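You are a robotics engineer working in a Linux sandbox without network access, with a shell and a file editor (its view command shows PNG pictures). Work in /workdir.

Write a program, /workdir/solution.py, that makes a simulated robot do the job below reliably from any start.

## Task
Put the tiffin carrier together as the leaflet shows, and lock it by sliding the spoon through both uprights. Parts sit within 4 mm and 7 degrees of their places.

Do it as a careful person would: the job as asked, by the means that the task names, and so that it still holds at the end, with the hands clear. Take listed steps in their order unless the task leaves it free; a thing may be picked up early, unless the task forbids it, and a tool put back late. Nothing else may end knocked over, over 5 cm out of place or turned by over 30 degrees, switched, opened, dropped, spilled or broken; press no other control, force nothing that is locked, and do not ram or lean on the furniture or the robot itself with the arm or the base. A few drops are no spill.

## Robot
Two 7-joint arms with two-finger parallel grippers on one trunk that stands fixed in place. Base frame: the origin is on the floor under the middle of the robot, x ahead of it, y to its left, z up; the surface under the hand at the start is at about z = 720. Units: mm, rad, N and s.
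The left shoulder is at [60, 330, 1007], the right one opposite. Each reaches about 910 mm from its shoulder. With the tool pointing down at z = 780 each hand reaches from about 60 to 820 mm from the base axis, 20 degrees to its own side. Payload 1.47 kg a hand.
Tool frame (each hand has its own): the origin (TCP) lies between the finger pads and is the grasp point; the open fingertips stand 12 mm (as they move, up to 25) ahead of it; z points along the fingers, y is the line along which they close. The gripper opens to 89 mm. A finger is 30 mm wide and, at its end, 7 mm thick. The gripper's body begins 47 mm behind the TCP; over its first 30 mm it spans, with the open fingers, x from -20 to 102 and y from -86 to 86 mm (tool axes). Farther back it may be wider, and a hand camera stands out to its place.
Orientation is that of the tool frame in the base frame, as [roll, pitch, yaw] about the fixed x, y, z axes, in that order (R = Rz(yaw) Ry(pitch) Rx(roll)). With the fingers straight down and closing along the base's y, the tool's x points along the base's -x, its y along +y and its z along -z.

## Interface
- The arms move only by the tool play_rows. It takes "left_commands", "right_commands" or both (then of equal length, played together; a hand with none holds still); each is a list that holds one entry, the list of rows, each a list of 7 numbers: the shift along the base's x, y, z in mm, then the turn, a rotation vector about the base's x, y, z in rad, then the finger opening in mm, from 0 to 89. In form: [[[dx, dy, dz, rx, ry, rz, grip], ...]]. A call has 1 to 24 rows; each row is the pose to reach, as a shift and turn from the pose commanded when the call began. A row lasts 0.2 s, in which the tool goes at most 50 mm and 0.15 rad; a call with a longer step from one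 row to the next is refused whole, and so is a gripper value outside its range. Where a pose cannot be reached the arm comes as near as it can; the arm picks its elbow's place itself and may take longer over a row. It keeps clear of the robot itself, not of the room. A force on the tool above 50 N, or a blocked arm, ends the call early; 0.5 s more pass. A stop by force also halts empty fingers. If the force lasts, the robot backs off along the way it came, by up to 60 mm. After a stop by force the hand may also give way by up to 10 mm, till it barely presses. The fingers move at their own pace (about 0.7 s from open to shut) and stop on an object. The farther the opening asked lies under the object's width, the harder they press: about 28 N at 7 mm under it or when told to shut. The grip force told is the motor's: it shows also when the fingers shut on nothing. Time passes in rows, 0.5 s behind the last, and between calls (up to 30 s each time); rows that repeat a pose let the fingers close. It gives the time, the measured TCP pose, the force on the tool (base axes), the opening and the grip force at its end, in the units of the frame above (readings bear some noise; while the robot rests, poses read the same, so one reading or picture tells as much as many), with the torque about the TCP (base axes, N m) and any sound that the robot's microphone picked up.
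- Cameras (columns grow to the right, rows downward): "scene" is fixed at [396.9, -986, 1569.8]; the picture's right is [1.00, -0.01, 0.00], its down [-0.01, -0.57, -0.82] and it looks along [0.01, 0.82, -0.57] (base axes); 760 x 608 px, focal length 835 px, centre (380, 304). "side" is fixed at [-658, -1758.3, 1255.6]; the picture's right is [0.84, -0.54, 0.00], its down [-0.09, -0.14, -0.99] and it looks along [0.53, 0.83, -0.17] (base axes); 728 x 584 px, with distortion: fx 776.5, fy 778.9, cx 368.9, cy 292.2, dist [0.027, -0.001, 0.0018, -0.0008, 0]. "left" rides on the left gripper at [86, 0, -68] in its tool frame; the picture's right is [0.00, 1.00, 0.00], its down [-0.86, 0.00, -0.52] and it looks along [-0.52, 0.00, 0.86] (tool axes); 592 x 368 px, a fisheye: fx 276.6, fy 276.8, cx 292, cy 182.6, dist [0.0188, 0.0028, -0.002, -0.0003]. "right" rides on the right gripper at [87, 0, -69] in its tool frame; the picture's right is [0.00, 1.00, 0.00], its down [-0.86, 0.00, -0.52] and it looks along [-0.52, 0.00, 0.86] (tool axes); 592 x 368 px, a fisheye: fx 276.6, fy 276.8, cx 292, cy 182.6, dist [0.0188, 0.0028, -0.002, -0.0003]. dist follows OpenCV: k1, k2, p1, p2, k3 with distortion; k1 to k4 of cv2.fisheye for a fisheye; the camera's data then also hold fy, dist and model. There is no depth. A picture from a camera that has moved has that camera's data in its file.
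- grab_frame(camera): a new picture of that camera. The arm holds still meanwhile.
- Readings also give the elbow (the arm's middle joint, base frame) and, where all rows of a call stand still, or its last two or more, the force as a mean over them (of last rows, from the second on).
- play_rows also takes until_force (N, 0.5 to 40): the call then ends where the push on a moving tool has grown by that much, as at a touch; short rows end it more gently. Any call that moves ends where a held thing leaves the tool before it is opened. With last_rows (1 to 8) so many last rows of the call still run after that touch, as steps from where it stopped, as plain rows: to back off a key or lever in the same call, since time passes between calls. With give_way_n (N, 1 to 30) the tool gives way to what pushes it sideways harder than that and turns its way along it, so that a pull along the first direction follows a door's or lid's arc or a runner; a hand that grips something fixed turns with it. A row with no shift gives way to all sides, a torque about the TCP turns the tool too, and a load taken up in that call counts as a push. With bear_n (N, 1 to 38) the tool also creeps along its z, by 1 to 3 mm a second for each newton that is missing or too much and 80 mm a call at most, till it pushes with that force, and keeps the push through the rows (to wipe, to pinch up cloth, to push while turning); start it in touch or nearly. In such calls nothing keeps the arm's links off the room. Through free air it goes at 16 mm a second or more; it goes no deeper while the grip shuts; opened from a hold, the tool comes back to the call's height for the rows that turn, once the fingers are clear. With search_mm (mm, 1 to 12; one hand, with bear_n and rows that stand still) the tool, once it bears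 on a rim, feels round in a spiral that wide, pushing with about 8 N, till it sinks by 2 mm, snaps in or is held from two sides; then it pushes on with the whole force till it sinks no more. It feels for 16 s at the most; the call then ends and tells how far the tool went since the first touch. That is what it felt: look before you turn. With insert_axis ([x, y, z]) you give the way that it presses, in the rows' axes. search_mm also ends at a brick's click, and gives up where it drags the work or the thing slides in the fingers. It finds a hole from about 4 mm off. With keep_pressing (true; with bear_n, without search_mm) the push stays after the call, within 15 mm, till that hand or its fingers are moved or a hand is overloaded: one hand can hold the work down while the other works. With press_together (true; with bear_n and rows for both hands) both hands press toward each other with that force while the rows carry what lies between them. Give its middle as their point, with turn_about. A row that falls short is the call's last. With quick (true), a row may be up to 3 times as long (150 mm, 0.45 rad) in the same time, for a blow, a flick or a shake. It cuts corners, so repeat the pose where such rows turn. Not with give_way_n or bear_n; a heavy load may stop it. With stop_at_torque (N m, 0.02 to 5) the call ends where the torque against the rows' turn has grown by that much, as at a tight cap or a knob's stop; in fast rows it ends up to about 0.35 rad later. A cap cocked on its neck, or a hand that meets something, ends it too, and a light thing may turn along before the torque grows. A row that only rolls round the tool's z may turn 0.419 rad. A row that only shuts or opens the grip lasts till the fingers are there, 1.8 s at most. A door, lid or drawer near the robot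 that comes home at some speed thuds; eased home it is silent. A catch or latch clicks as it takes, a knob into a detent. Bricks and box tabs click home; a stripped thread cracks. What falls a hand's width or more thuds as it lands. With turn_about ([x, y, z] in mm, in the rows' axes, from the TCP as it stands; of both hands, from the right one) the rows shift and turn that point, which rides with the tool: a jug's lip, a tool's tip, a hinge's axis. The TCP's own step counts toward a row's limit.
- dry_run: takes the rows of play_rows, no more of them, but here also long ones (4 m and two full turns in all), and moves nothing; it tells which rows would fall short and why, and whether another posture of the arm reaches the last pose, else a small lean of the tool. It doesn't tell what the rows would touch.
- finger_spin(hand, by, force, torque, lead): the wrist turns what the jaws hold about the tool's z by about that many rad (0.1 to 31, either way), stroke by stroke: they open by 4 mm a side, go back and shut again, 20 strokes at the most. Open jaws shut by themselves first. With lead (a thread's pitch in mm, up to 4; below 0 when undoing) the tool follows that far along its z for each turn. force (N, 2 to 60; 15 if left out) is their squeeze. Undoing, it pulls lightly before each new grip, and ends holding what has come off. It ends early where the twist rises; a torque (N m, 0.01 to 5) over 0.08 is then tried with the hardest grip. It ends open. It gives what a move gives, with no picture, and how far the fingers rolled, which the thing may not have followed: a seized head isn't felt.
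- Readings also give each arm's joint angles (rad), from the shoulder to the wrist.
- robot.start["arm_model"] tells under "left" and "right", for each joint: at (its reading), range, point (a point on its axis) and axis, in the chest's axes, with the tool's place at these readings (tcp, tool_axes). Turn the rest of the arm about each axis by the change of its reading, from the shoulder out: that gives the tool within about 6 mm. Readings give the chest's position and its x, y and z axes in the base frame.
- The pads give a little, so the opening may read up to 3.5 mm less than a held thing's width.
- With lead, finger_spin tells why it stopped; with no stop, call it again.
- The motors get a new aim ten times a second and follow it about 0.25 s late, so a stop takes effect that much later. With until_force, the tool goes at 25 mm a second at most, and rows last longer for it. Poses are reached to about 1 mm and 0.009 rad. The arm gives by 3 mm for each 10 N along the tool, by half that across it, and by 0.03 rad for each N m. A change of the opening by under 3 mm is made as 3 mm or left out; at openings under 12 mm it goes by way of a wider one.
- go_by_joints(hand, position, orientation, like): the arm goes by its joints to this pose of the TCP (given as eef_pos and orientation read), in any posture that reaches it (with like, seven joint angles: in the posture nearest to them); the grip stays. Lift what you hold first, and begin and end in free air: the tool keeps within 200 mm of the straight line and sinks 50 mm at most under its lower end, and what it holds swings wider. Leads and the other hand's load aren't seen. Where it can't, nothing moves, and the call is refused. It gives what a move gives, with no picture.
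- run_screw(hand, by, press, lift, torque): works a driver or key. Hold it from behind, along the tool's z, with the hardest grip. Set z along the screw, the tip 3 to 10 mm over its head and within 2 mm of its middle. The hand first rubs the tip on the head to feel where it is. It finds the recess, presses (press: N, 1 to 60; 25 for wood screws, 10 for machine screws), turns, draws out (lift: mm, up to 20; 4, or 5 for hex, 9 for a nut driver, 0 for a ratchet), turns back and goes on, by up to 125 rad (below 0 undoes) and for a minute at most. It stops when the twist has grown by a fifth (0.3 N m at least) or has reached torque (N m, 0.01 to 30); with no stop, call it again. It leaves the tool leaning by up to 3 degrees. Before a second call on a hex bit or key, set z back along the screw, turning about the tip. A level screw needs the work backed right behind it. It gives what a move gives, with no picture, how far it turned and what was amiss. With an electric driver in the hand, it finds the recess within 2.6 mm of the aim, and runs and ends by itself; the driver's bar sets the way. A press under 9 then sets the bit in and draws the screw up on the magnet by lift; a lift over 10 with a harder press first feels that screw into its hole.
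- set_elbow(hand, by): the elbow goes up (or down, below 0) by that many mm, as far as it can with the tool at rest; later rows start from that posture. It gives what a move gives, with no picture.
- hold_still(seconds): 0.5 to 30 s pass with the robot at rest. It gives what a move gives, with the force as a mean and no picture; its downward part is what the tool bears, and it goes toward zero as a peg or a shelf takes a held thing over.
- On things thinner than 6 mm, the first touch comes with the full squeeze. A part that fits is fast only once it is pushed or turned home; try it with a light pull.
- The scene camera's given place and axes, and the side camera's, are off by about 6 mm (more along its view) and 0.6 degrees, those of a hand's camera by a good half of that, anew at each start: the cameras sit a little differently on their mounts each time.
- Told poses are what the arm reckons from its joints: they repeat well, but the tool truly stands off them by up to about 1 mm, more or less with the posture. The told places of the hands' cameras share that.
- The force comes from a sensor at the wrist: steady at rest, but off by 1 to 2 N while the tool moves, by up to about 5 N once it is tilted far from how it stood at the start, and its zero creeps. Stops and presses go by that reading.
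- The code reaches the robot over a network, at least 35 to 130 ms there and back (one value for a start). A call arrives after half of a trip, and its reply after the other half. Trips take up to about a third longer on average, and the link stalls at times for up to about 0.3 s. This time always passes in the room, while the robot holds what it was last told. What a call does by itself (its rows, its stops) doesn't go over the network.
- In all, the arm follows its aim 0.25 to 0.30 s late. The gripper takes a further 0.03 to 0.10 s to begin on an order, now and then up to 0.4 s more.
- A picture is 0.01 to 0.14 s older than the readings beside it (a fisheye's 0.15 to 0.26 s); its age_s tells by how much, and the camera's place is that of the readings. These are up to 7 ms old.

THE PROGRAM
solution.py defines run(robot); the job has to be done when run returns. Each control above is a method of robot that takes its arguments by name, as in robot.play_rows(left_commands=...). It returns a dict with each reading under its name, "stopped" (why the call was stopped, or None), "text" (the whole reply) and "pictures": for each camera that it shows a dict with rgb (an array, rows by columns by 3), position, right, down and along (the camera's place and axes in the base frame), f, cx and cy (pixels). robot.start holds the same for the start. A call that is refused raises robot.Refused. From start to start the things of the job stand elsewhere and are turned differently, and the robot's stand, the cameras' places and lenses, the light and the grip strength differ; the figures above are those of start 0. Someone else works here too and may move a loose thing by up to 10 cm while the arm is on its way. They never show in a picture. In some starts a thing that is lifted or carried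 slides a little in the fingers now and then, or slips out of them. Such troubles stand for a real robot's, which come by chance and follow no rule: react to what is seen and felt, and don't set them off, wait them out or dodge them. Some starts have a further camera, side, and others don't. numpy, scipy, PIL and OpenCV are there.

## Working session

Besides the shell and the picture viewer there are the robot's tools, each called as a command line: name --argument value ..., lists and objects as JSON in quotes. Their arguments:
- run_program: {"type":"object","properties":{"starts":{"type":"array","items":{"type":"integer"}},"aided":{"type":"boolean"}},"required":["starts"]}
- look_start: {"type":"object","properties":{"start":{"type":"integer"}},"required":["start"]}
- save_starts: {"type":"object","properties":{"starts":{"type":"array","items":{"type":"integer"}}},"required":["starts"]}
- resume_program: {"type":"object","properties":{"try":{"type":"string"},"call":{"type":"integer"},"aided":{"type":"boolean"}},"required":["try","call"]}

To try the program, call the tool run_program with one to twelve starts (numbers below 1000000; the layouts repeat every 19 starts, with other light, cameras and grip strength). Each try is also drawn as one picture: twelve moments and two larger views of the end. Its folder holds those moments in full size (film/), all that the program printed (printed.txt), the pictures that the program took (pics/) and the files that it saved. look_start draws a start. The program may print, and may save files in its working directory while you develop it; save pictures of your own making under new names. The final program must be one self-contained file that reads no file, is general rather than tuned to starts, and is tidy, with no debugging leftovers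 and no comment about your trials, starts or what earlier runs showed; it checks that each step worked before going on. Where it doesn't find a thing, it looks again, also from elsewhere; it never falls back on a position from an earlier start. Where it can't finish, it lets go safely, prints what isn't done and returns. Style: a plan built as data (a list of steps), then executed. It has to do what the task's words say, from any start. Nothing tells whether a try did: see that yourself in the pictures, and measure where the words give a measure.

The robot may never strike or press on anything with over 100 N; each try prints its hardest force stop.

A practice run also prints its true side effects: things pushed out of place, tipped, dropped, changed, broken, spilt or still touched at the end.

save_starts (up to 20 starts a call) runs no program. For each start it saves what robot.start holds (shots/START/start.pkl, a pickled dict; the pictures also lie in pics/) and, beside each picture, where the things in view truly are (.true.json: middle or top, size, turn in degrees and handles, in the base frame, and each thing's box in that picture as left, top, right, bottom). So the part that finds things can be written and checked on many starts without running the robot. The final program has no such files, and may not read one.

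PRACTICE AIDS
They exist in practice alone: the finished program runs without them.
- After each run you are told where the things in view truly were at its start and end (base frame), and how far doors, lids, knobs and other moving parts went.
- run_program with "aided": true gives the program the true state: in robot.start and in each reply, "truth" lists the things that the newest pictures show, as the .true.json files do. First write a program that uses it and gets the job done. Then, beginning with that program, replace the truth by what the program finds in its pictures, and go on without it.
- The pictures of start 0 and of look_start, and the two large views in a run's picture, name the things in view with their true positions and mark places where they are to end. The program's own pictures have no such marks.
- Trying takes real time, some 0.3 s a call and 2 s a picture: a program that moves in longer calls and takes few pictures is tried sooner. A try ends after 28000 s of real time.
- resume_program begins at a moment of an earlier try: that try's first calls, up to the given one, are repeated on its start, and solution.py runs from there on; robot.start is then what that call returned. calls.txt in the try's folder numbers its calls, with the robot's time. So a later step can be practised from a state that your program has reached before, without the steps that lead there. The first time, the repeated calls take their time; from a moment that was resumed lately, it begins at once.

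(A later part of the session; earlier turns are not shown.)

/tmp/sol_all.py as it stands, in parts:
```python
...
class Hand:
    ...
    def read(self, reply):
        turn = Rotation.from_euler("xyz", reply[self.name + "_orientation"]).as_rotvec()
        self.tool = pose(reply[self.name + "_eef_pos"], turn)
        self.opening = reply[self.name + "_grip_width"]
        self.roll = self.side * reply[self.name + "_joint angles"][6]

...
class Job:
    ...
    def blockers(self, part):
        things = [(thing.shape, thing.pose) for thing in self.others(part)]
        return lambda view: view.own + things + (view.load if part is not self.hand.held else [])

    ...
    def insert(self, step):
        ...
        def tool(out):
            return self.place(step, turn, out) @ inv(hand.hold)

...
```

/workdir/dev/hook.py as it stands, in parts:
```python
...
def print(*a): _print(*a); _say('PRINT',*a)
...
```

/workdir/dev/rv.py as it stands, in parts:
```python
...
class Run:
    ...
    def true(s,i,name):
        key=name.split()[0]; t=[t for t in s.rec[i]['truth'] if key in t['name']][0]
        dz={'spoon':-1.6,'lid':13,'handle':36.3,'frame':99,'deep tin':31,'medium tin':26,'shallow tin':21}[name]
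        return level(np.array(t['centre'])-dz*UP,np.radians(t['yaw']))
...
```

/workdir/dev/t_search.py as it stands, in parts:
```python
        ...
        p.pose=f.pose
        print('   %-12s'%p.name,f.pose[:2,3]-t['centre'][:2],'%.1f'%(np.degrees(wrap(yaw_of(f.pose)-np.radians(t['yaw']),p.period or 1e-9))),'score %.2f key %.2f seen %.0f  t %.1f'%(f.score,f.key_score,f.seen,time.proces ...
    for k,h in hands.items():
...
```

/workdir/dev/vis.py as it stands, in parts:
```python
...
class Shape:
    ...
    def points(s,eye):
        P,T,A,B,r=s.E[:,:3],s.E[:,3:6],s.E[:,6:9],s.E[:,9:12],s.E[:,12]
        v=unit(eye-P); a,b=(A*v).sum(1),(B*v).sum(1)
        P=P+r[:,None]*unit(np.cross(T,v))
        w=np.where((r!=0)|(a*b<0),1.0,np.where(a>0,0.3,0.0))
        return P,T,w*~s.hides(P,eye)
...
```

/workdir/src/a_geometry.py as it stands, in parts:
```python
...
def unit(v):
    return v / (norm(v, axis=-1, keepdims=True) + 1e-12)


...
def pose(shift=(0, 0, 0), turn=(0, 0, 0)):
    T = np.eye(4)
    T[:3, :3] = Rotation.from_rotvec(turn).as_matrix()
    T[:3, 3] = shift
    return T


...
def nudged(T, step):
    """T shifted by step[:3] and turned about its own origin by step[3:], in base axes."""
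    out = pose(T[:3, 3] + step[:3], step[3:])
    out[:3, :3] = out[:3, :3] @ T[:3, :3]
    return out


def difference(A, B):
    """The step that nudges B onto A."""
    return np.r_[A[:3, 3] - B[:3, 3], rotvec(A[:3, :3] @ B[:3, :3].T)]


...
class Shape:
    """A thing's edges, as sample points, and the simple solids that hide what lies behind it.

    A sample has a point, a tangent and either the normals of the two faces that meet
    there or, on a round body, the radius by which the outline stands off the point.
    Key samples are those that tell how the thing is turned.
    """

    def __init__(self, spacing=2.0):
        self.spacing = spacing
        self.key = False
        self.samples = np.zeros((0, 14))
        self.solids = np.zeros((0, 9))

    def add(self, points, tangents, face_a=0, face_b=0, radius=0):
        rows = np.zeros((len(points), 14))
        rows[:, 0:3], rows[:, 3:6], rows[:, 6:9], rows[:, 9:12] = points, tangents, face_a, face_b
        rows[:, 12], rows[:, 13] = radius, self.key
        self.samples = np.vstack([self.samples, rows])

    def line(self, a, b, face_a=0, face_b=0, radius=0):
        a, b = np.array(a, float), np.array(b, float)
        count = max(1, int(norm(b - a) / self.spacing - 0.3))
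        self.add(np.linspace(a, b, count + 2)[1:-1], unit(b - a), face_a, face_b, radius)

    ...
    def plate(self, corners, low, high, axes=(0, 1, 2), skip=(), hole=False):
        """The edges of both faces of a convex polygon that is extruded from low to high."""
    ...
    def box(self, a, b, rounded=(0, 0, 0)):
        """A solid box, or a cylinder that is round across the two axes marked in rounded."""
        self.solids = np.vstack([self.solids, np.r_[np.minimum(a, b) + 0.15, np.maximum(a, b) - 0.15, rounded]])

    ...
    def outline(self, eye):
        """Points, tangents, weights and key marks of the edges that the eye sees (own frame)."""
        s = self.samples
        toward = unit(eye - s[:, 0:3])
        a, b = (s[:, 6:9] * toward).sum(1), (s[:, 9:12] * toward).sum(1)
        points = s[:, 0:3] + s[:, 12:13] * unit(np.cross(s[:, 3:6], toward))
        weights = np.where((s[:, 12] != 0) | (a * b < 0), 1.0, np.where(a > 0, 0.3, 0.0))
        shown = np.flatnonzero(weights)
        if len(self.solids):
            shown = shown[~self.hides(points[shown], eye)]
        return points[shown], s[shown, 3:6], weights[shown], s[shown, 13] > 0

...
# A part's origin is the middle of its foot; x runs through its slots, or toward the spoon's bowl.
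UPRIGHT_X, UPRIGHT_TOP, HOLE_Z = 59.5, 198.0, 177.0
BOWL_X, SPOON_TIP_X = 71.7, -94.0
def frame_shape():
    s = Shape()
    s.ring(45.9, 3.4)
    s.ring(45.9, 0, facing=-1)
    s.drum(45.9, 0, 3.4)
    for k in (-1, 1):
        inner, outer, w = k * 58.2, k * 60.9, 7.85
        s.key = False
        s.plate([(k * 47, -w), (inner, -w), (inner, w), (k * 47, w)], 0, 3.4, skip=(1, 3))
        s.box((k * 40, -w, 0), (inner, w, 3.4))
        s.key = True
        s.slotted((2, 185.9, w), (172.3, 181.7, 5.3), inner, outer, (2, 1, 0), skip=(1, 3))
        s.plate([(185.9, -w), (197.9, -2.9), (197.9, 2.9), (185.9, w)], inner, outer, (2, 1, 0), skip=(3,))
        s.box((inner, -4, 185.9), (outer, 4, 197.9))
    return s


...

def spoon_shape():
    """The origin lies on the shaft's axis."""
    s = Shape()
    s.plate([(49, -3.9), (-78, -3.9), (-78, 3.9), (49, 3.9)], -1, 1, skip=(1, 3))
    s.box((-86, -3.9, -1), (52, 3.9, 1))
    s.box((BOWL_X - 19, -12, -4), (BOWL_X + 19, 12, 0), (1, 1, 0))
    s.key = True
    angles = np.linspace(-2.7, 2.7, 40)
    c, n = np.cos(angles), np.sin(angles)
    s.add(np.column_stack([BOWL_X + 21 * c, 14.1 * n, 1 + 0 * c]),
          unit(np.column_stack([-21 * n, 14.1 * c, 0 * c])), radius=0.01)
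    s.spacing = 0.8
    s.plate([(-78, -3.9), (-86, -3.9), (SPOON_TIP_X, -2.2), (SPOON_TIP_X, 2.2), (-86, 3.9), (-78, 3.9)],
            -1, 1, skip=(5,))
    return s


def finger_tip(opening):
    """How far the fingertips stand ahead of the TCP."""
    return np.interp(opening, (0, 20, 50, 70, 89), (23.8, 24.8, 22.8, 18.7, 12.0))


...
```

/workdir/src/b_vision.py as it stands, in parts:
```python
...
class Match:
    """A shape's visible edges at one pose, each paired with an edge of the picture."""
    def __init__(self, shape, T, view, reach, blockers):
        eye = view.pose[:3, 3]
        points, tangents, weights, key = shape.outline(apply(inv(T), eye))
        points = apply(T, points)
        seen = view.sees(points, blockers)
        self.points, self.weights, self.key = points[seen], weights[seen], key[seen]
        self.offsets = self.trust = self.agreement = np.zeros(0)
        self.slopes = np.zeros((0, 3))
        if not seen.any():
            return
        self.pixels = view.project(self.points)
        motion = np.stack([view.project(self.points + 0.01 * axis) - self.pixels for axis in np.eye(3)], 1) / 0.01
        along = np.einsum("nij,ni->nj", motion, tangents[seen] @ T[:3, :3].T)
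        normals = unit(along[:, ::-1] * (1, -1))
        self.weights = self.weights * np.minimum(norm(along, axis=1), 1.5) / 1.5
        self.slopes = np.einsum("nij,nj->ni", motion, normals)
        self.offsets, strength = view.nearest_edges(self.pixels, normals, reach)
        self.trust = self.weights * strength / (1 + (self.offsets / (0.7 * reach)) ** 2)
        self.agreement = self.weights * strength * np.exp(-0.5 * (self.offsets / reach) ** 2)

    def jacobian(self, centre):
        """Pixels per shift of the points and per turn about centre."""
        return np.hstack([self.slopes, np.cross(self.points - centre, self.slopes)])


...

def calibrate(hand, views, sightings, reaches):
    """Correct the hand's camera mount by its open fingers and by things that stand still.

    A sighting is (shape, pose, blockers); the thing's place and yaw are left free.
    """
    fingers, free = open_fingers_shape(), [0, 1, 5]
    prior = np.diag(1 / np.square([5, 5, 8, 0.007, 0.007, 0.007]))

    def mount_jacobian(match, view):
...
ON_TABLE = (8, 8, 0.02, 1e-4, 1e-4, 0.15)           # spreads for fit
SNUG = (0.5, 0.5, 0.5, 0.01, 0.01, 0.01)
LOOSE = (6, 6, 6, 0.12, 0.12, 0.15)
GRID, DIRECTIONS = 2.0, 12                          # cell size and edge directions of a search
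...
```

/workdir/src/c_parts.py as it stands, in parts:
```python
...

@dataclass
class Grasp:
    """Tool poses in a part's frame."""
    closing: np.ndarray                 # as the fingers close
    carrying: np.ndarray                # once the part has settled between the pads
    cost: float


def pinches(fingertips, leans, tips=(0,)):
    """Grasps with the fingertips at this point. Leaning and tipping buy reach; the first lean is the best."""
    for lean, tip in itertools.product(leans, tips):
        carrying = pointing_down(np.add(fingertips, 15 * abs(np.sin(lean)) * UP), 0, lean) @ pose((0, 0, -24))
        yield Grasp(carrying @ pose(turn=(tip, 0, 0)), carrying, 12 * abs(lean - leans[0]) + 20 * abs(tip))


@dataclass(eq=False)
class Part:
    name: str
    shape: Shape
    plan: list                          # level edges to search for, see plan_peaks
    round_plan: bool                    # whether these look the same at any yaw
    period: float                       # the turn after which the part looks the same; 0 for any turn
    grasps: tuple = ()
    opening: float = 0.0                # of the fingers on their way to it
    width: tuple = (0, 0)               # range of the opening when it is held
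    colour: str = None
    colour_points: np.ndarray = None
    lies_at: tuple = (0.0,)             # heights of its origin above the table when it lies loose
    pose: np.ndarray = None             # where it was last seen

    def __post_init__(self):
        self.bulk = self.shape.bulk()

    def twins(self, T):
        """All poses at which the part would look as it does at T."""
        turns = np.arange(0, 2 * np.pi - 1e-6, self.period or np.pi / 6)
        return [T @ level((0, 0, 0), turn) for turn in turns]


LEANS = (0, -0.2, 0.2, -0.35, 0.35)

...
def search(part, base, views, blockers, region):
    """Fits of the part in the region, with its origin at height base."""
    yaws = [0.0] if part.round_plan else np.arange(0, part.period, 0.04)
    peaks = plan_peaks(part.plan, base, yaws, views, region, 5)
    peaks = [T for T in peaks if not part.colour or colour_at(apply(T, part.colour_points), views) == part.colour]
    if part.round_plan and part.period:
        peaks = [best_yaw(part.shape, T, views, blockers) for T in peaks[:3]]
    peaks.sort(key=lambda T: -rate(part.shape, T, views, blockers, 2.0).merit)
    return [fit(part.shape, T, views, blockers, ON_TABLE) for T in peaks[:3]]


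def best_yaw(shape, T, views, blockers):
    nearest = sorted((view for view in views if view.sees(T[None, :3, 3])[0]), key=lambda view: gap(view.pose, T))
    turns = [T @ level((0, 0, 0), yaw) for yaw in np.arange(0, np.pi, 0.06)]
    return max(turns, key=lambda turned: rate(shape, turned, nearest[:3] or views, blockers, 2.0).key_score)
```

View /tmp/a.png

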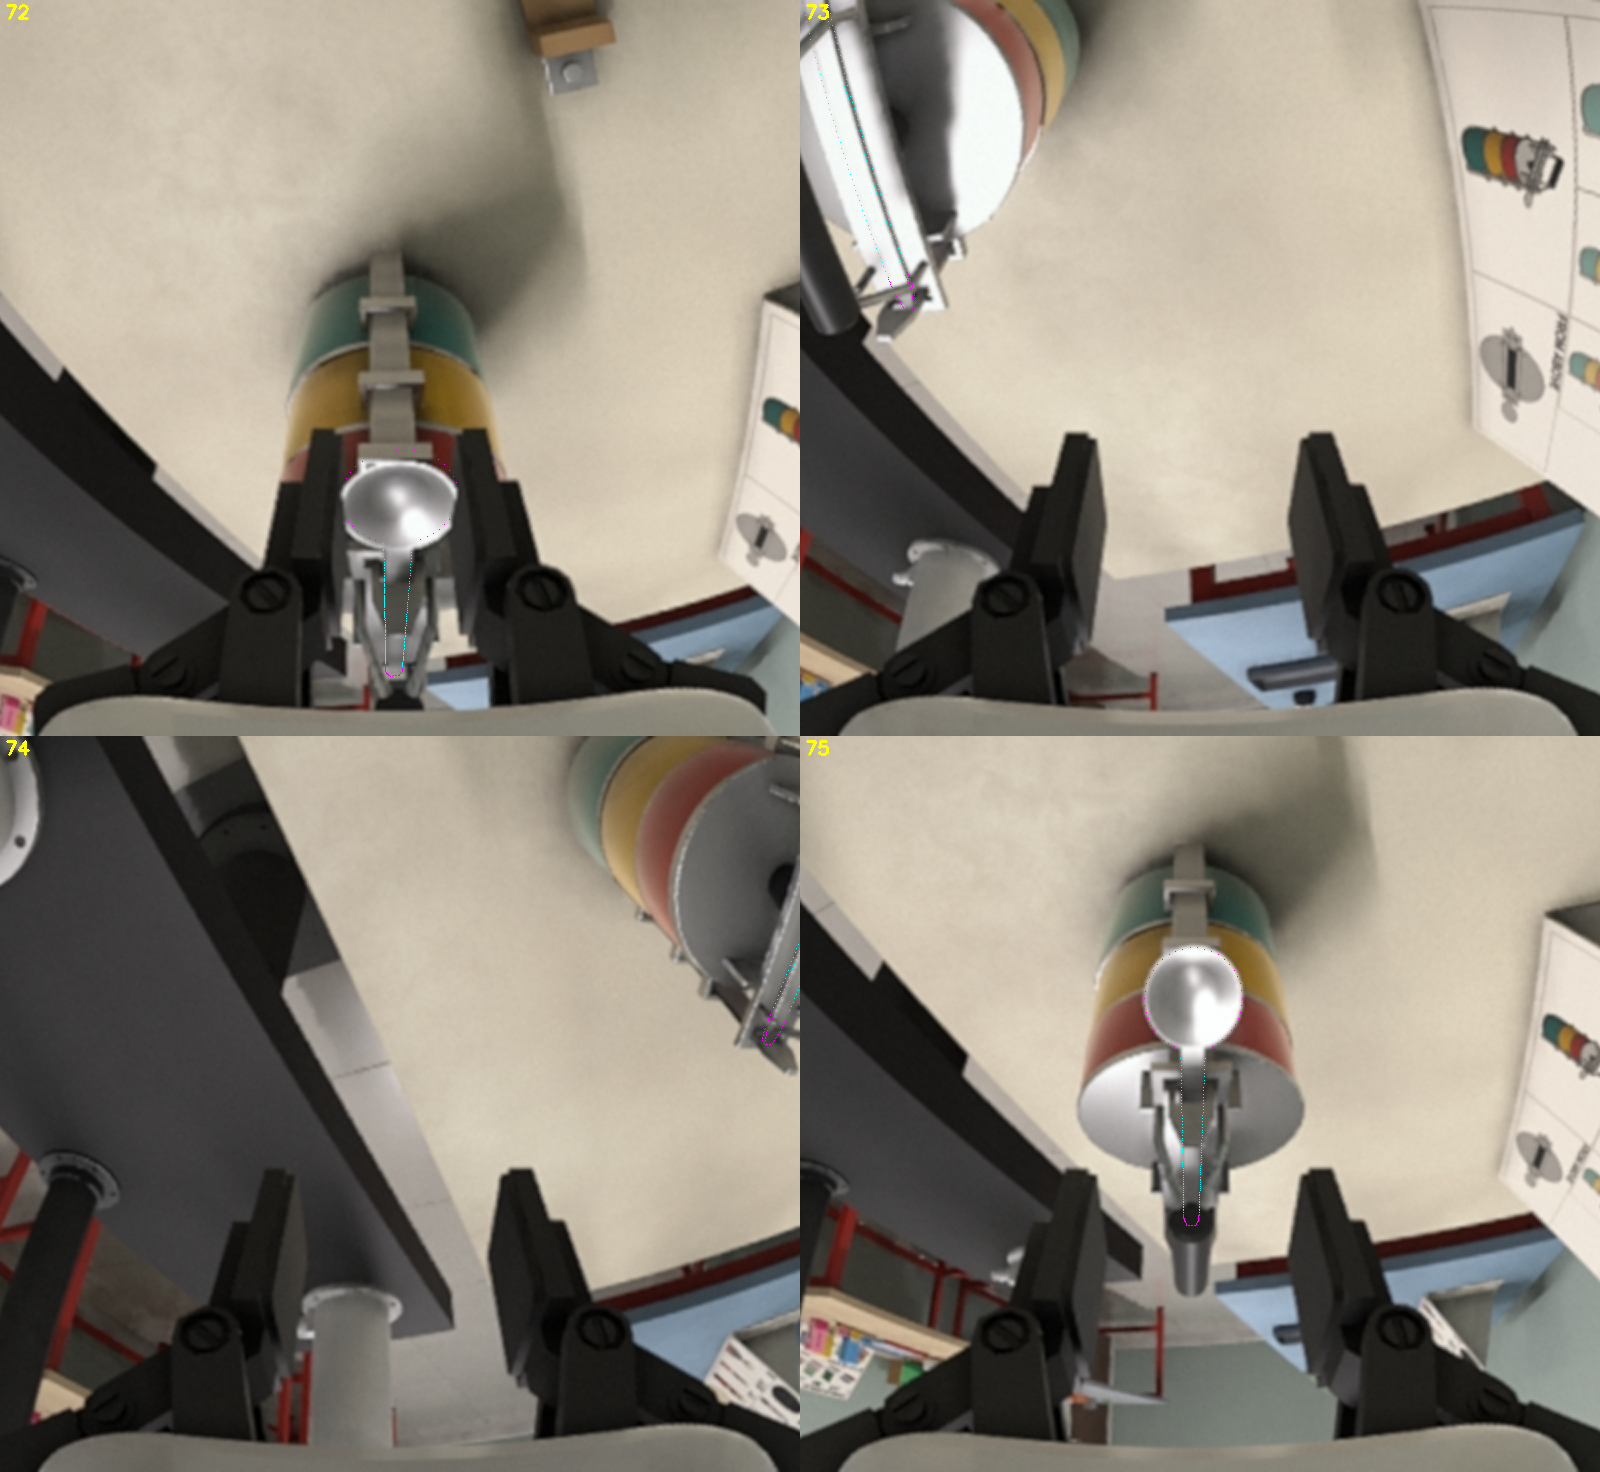

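```bash
cd /workdir; python3 - <<'EOF'
s=open('src/a_geometry.py').read()
s=s.replace("    Key samples are those that tell how the thing is turned.\n","    Samples come in groups, each of which has to be confirmed for a fit to convince.\n")
s=s.replace("self.key = False","self.group = 0").replace("radius, self.key","radius, self.group").replace("s.key = False","s.group = 0").replace("s.key = True","s.group = 1")
s=s.replace("weights and key marks of","weights and groups of").replace("s[shown, 13] > 0","s[shown, 13].astype(int)")
a=s.index("def spoon_shape"); b=s.index("def finger_tip")
s=s[:a]+'''def spoon_shape():
    """The origin lies on the shaft's axis."""
    s = Shape()
    s.plate([(49, -3.9), (-86, -3.9), (-86, 3.9), (49, 3.9)], -1, 1, skip=(1, 3))
    s.box((-86, -3.9, -1), (52, 3.9, 1))
    s.box((BOWL_X - 19, -12, -4), (BOWL_X + 19, 12, 0), (1, 1, 0))
    s.group = 1
    angles = np.linspace(-2.7, 2.7, 50)
    c, n = np.cos(angles), np.sin(angles)
    s.add(np.column_stack([BOWL_X + 21 * c, 14.1 * n, 1 + 0 * c]),
          unit(np.column_stack([-21 * n, 14.1 * c, 0 * c])), radius=0.01)
    s.group, s.spacing = 2, 0.7
    for k in (-1, 1):
        s.line((-86, k * 3.9, 0.6), (SPOON_TIP_X, k * 2.2, 0.6), radius=0.01)
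    s.spacing = 0.25
    s.line((SPOON_TIP_X, -2, 0.6), (SPOON_TIP_X, 2, 0.6), radius=0.01)
    return s


'''+s[b:]
s=s.replace("198.0, 177.0","198.0, 177.8")
open('src/a_geometry.py','w').write(s)

s=open('src/b_vision.py').read()
s=s.replace("points, tangents, weights, key = shape","points, tangents, weights, groups = shape").replace("self.key = points[seen], weights[seen], key[seen]","self.groups = points[seen], weights[seen], groups[seen]")
a=s.index("@dataclass\nclass Fit"); b=s.index("def calibrate")
s=s[:a]+'''@dataclass
class Fit:
    pose: np.ndarray
    scores: np.ndarray                  # by group, the share of the visible edges that the pictures confirm
    seen: float                         # how much of the edges is in view

    @property
    def merit(self):
        return 1 / np.mean(1 / (self.scores + 0.01)) if self.seen > 30 else 0.0


def rate(shape, T, views, blockers, reach=1.0):
    matches = [Match(shape, T, view, reach, blockers(view)) for view in views]
    weights, agreement, groups = (np.concatenate([getattr(m, name) for m in matches])
                                  for name in ("weights", "agreement", "groups"))
    weights, agreement = (np.bincount(groups, values, 3) for values in (weights, agreement))
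    return Fit(T, (agreement / (weights + 0.5))[weights > 5], weights.sum())


def fit(shape, start, views, blockers, spread, reaches=(3, 2, 1.5, 1, 1, 1), expected=None):
    """Move the shape onto the pictures' edges; spread says how far it may stray from the expected pose."""
    T, prior = start, np.diag(1 / np.square(spread))
    for reach in reaches:
        H, b = prior.copy(), prior @ difference(start if expected is None else expected, T)
        for view in views:
            match = Match(shape, T, view, reach, blockers(view))
            J = match.jacobian(T[:3, 3])
            H += J.T @ (J * match.trust[:, None]) / reach ** 2
            b += J.T @ (match.trust * match.offsets) / reach ** 2
        T = nudged(T, np.linalg.solve(H, b))
    return rate(shape, T, views, blockers)


def promising(shape, poses, views, blockers, count, reach=3.0):
    return sorted(poses, key=lambda T: -rate(shape, T, views, blockers, reach).merit)[:count]


def shift_in_picture(shape, A, B, view):
    """By how many pixels the shape's edges move at most between two poses."""
    match = Match(shape, A, view, 1, view.own)
    return np.abs(match.jacobian(A[:3, 3]) @ difference(B, A)).max(initial=0)


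'''+s[b:]
s=s.replace("SNUG = (0.5, 0.5, 0.5, 0.01, 0.01, 0.01)\n","SNUG = (0.3, 0.3, 0.3, 0.006, 0.006, 0.006)\nSLID = (1.2, 1.2, 1.2, 0.03, 0.03, 0.03)\n")
open('src/b_vision.py','w').write(s)
s=open('src/c_parts.py').read()
s=s.replace('''    peaks.sort(key=lambda T: -rate(part.shape, T, views, blockers, 2.0).merit)
    return [fit(part.shape, T, views, blockers, ON_TABLE) for T in peaks[:3]]''','''    return [fit(part.shape, T, views, blockers, ON_TABLE) for T in promising(part.shape, peaks, views, blockers, 3, 2)]''')
s=s.replace("    return max(turns, key=lambda turned: rate(shape, turned, nearest[:3] or views, blockers, 2.0).key_score)","    return promising(shape, turns, nearest[:3] or views, blockers, 1, 2)[0]")
open('src/c_parts.py','w').write(s)
for f in ('dev/t_search.py',):
    s=open(f).read().replace("'score %.2f key %.2f seen %.0f  t %.1f'%(f.score,f.key_score,f.seen,","'merit %.2f %s seen %.0f  t %.1f'%(f.merit,f.scores,f.seen,"); open(f,'w').write(s)
EOF
python3 - <<'EOF'
import sys; sys.path.insert(0,'/workdir/dev')
from rv import *
R=Run('010_start0'); p=R.parts['spoon']; bl=lambda v:v.own
v=R.view(64); T=fit(p.shape,R.true(64,'spoon'),[v],bl,ON_TABLE); print(T.scores,T.seen); hold=inv(R.rec[64]['tool'])@T.pose; print(hold[:3,3])
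for i in range(65,73):
    v=R.view(i); E=v.tool@hold; s=''
    for sp,re in ((SNUG,(2,1.5,1,1)),(SLID,(7,5,3,2,1.5,1,1)),(LOOSE,(7,5,3,2,1.5,1,1))):
        f=fit(p.shape,E,[v],bl,sp,re); s+=' | %s %s px %.1f'%((inv(v.tool)@f.pose)[:3,3],f.scores,shift_in_picture(p.shape,E,f.pose,v))
        if i==65 and sp is SNUG: hold=inv(v.tool)@f.pose
    print(i,rate(p.shape,E,[v],bl).scores,s)
v=R.view(75); f=fit(p.shape,R.true(75,'spoon'),[v],bl,ON_TABLE); print(f.scores,f.seen)
for i in ([76,77],[79,80],[84,85,86,87,88,89]):
    vs=[R.view(k) for k in i]
    for z in (723,745.6): print([(round(f.merit,2),f.scores) for f in search(p,z,vs,bl,(500,900,-200,200))])
EOF
export OMP_NUM_THREADS=1 OPENBLAS_NUM_THREADS=1; python3 dev/t_search.py 8 9 13 > /tmp/o1 2>&1 & python3 dev/t_search.py 16 25 3 > /tmp/o2 2>&1; wait; cat /tmp/o1 /tmp/o2 | grep -v joint
```

```text
[0.8  0.79 0.67] 103.28710723981679
[-74.09  -0.55  33.3 ]
65 [0.1  0.43 0.18]  | [-73.9    0.35  33.41] [0.46 0.75 0.46] px 1.7 | [-73.52   1.03  33.17] [0.76 0.76 0.74] px 3.3 | [-72.92   1.04  32.73] [0.76 0.76 0.74] px 3.3
66 [0.52 0.62 0.42]  | [-73.77   0.89  33.56] [0.79 0.67 0.69] px 1.1 | [-74.54   1.16  33.94] [0.77 0.59 0.69] px 1.6 | [-77.05   1.3   35.97] [0.74 0.68 0.69] px 2.4
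67 [0.51 0.76 0.24]  | [-73.79   0.81  33.38] [0.72 0.76 0.4 ] px 1.0 | [-73.01   1.    32.85] [0.75 0.8  0.52] px 1.5 | [-71.61   0.97  31.76] [0.73 0.85 0.54] px 1.6
68 [0.53 0.85 0.28]  | [-73.65   0.95  33.57] [0.91 0.84 0.64] px 1.4 | [-72.57   1.07  33.03] [0.94 0.88 0.76] px 2.1 | [-71.12   1.02  31.9 ] [0.93 0.93 0.75] px 2.2
69 [0.53 0.85 0.13]  | [-73.87   0.91  33.28] [0.87 0.87 0.11] px 1.3 | [-72.82   1.05  32.94] [0.91 0.89 0.2 ] px 1.7 | [-68.5    0.99  31.88] [0.92 0.8  0.71] px 4.8
70 [0.53 0.87 0.08]  | [-73.86   0.88  33.31] [0.81 0.87 0.07] px 1.2 | [-71.98   1.06  33.82] [0.89 0.8  0.59] px 3.5 | [-69.77   0.98  32.08] [0.88 0.89 0.61] px 3.6
71 [0.26 0.84 0.49]  | [-74.     0.55  33.1 ] [0.29 0.86 0.7 ] px 0.9 | [-73.41   0.93  32.5 ] [0.32 0.89 0.77] px 1.7 | [-72.49   0.95  31.79] [0.31 0.91 0.78] px 1.8
72 [0.23 0.78 0.08]  | [-74.06   0.41  33.03] [0.23 0.79 0.26] px 0.9 | [-75.32   0.7   32.96] [0.26 0.75 0.75] px 2.5 | [-76.46   0.91  33.68] [0.26 0.81 0.74] px 2.8
[0.3  0.88 0.01] 115.74344966729659
[(np.float64(0.27), array([0.32, 0.34, 0.19])), (np.float64(0.25), array([0.19, 0.41, 0.2 ])), (np.float64(0.2), array([0.72, 0.22, 0.1 ]))]
[(np.float64(0.26), array([0.27, 0.37, 0.18])), (np.float64(0.27), array([0.2 , 0.26, 0.36])), (np.float64(0.24), array([0.21, 0.36, 0.19]))]
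[(np.float64(0.33), array([0.29, 0.25, 0.47])), (np.float64(0.23), array([0.19, 0.26])), (np.float64(0.2), array([0.52, 0.11, 0.21]))]
[(np.float64(0.25), array([0.27, 0.21, 0.24])), (np.float64(0.26), array([0.42, 0.2 , 0.21])), (np.float64(0.23), array([0.13, 0.4 , 0.25]))]
[(np.float64(0.32), array([0.71, 0.22, 0.26])), (np.float64(0.31), array([0.36, 0.24, 0.3 ])), (np.float64(0.31), array([0.42, 0.26, 0.26]))]
[(np.float64(0.35), array([0.43, 0.26, 0.37])), (np.float64(0.3), array([0.48, 0.22, 0.27])), (np.float64(0.29), array([0.46, 0.17, 0.36]))]
   frame        [-1.76  0.71] -0.1 merit 0.68 [0.61 0.73] seen 761  t 6.0 [0.24 0.19]
   deep tin     [-0.31 -1.31] 0.2 merit 0.51 [0.54 0.47] seen 283  t 2.4 []
   medium tin   [-0.88 -0.46] -0.5 merit 0.66 [0.7  0.61] seen 367  t 3.0 [0.19]
   shallow tin  [ 1.63 -2.11] 0.2 merit 0.45 [0.54 0.38] seen 202  t 2.7 []
   lid          [-0.36 -0.35] 0.0 merit 0.72 [0.75 0.68] seen 197  t 3.8 [0.23 0.21]
   handle       [-0.23 -0.07] 0.4 merit 0.45 [0.47 0.41] seen 737  t 5.5 [0.29 0.21]
   spoon        [-1.06  0.29] -0.2 merit 0.43 [0.54 0.47 0.32] seen 293  t 3.6 [0.23 0.22]
time 29.407484693
   frame        [-1.04 -1.09] -0.3 merit 0.58 [0.51 0.63] seen 564  t 5.1 [0.25 0.24]
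   deep tin     [0.66 0.99] -1.5 merit 0.54 [0.58 0.48] seen 439  t 2.4 []
   medium tin   [-1.38 -0.55] 1.0 merit 0.49 [0.54 0.43] seen 310  t 4.6 [0.18 0.12]
   shallow tin  [ 1.02 -0.86] -1.0 merit 0.47 [0.56 0.39] seen 331  t 2.5 []
   lid          [0.07 0.69] -0.0 merit 0.60 [0.59 0.59] seen 178  t 3.8 [0.23 0.2 ]
   handle       [-1.13 -0.3 ] 0.3 merit 0.48 [0.48 0.46] seen 627  t 5.2 [0.27 0.24]
   spoon        [ 1.46 -1.01] -0.4 merit 0.51 [0.63 0.53 0.4 ] seen 321  t 3.2 [0.24 0.2 ]
time 30.107876301999998
   frame        [-0.88 -2.9 ] -1.2 merit 0.54 [0.49 0.57] seen 492  t 7.2 [0.21 0.19]
   deep tin     [ 0.13 -2.26] -0.1 merit 0.63 [0.62 0.61] seen 376  t 2.8 []
   medium tin   [-1.13  2.72] -0.4 merit 0.45 [0.5  0.39] seen 283  t 4.6 [0.18 0.12]
   shallow tin  [ 0.29 -1.73] 0.7 merit 0.46 [0.52 0.39] seen 239  t 2.8 []
   lid          [-2.48 -1.55] 0.0 merit 0.58 [0.56 0.59] seen 168  t 3.4 [0.25 0.18]
   handle       [-0.5   2.34] -0.3 merit 0.44 [0.47 0.39] seen 542  t 4.7 [0.25 0.24]
   spoon        [ 0.56 -2.74] -0.1 merit 0.57 [0.74 0.6  0.42] seen 304  t 4.3 [0.21 0.15]
time 32.640067711
   frame        [-0.32  0.68] 0.8 merit 0.65 [0.61 0.67] seen 598  t 5.7 [0.2  0.14]
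   deep tin     [0.34 1.54] 1.4 merit 0.48 [0.49 0.44] seen 429  t 2.1 []
   medium tin   [-0.08  0.96] 0.4 merit 0.57 [0.64 0.5 ] seen 216  t 3.5 [0.14]
   shallow tin  [-0.61 -1.73] -0.7 merit 0.42 [0.47 0.37] seen 282  t 2.2 []
   lid          [-0.44  1.34] -0.0 merit 0.70 [0.67 0.72] seen 157  t 4.0 [0.29 0.24]
   handle       [0.05 0.75] 0.5 merit 0.56 [0.62 0.5 ] seen 523  t 4.6 [0.31 0.25]
   spoon        [-0.34 -0.66] 0.9 merit 0.44 [0.55 0.54 0.3 ] seen 326  t 4.2 [0.24 0.21]
time 28.455883529
   frame        [ 1.02 -2.16] -0.2 merit 0.56 [0.5  0.61] seen 621  t 5.3 [0.21 0.19]
   deep tin     [-0.05 -0.19] 1.4 merit 0.44 [0.46 0.41] seen 338  t 2.4 []
   medium tin   [-1.49 -0.05] -0.0 merit 0.44 [0.51 0.38] seen 314  t 3.5 [0.11 0.1 ]
   shallow tin  [-0.99 -1.79] 2.4 merit 0.44 [0.51 0.37] seen 255  t 2.1 []
   lid          [-0.36  2.1 ] 0.0 merit 0.56 [0.54 0.55] seen 205  t 3.6 [0.25 0.24]
   handle       [0.83 0.57] 2.1 merit 0.43 [0.44 0.41] seen 811  t 5.8 [0.2  0.19]
   spoon        [-1.67 -1.16] 0.6 merit 0.38 [0.54 0.45 0.25] seen 298  t 4.3 [0.24 0.15]
time 30.909572848
   frame        [-1.96 -1.63] 0.0 merit 0.68 [0.63 0.72] seen 553  t 6.7 [0.21 0.19]
   deep tin     [-2.4  -2.17] 0.0 merit 0.53 [0.6  0.46] seen 238  t 2.6 []
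   medium tin   [-0.49  0.25] -0.2 merit 0.60 [0.63 0.55] seen 370  t 2.6 [0.14]
   shallow tin  [-3.67 -3.29] 0.5 merit 0.49 [0.54 0.44] seen 157  t 2.5 []
   lid          [-0.91  0.57] -0.0 merit 0.67 [0.66 0.67] seen 212  t 3.6 [0.3  0.24]
   handle       [-1.62  1.09] 0.6 merit 0.51 [0.55 0.46] seen 568  t 4.7 [0.29 0.19]
   spoon        [-1.84  0.33] -0.1 merit 0.52 [0.7  0.56 0.37] seen 290  t 3.8 [0.26 0.24]
time 30.149524268999997
```

```bash
cd /workdir && ls -la . src dev && wc -l src/*.py dev/*.py
```

```text
.:
total 96
drwxr-xr-x  8 agent agent  4096 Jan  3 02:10 .
drwxr-xr-x 22 root  root   4096 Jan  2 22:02 ..
drwxr-xr-x  2 agent agent  4096 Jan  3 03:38 dev
drwxr-xr-x  2 agent agent  4096 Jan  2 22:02 pics
drwxr-xr-x 22 agent agent  4096 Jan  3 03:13 runs
drwxr-xr-x 29 agent agent  4096 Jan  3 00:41 shots
-rw-r--r--  1 agent agent 58357 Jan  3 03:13 solution.py
drwxr-xr-x  2 agent agent  4096 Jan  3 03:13 src
drwxr-xr-x  3 agent agent  4096 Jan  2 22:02 start0

dev:
total 96
drwxr-xr-x 2 agent agent 4096 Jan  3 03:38 .
drwxr-xr-x 8 agent agent 4096 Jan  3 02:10 ..
-rw-r--r-- 1 agent agent 3244 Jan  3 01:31 ba.pkl
-rw-r--r-- 1 agent agent 4840 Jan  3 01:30 ba.py
-rw-r--r-- 1 agent agent 3690 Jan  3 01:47 base.py
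-rwxr-xr-x 1 agent agent   85 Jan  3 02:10 build.sh
-rw-r--r-- 1 agent agent 1383 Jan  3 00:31 cam.py
-rw-r--r-- 1 agent agent 4406 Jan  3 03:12 hook.py
-rw-r--r-- 1 agent agent  817 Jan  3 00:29 mont.py
-rw-r--r-- 1 agent agent 1388 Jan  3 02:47 off.py
-rw-r--r-- 1 agent agent 3257 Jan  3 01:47 phys.py
-rw-r--r-- 1 agent agent 1529 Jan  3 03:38 rv.py
-rw-r--r-- 1 agent agent 1171 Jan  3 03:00 t_cal.py
-rw-r--r-- 1 agent agent 1668 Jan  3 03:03 t_handle.py
-rw-r--r-- 1 agent agent 2190 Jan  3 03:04 t_handle2.py
-rw-r--r-- 1 agent agent 2085 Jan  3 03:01 t_hold.py
-rw-r--r-- 1 agent agent 1509 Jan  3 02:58 t_peaks.py
-rw-r--r-- 1 agent agent 1221 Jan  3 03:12 t_plan.py
-rw-r--r-- 1 agent agent 1636 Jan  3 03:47 t_search.py
-rw-r--r-- 1 agent agent 8212 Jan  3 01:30 vis.py

src:
total 76
drwxr-xr-x 2 agent agent  4096 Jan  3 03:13 .
drwxr-xr-x 8 agent agent  4096 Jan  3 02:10 ..
-rw-r--r-- 1 agent agent 13389 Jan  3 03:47 a_geometry.py
-rw-r--r-- 1 agent agent 12338 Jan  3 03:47 b_vision.py
-rw-r--r-- 1 agent agent  4480 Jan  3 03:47 c_parts.py
-rw-r--r-- 1 agent agent  6966 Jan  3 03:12 d_hand.py
-rw-r--r-- 1 agent agent 17335 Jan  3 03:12 e_job.py
  335 src/a_geometry.py
  245 src/b_vision.py
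   98 src/c_parts.py
  140 src/d_hand.py
  364 src/e_job.py
   88 dev/ba.py
   63 dev/base.py
   21 dev/cam.py
   72 dev/hook.py
   12 dev/mont.py
   32 dev/off.py
   46 dev/phys.py
   23 dev/rv.py
   19 dev/t_cal.py
   26 dev/t_handle.py
   42 dev/t_handle2.py
   27 dev/t_hold.py
   26 dev/t_peaks.py
   21 dev/t_plan.py
   21 dev/t_search.py
  121 dev/vis.py
 1842 total
```

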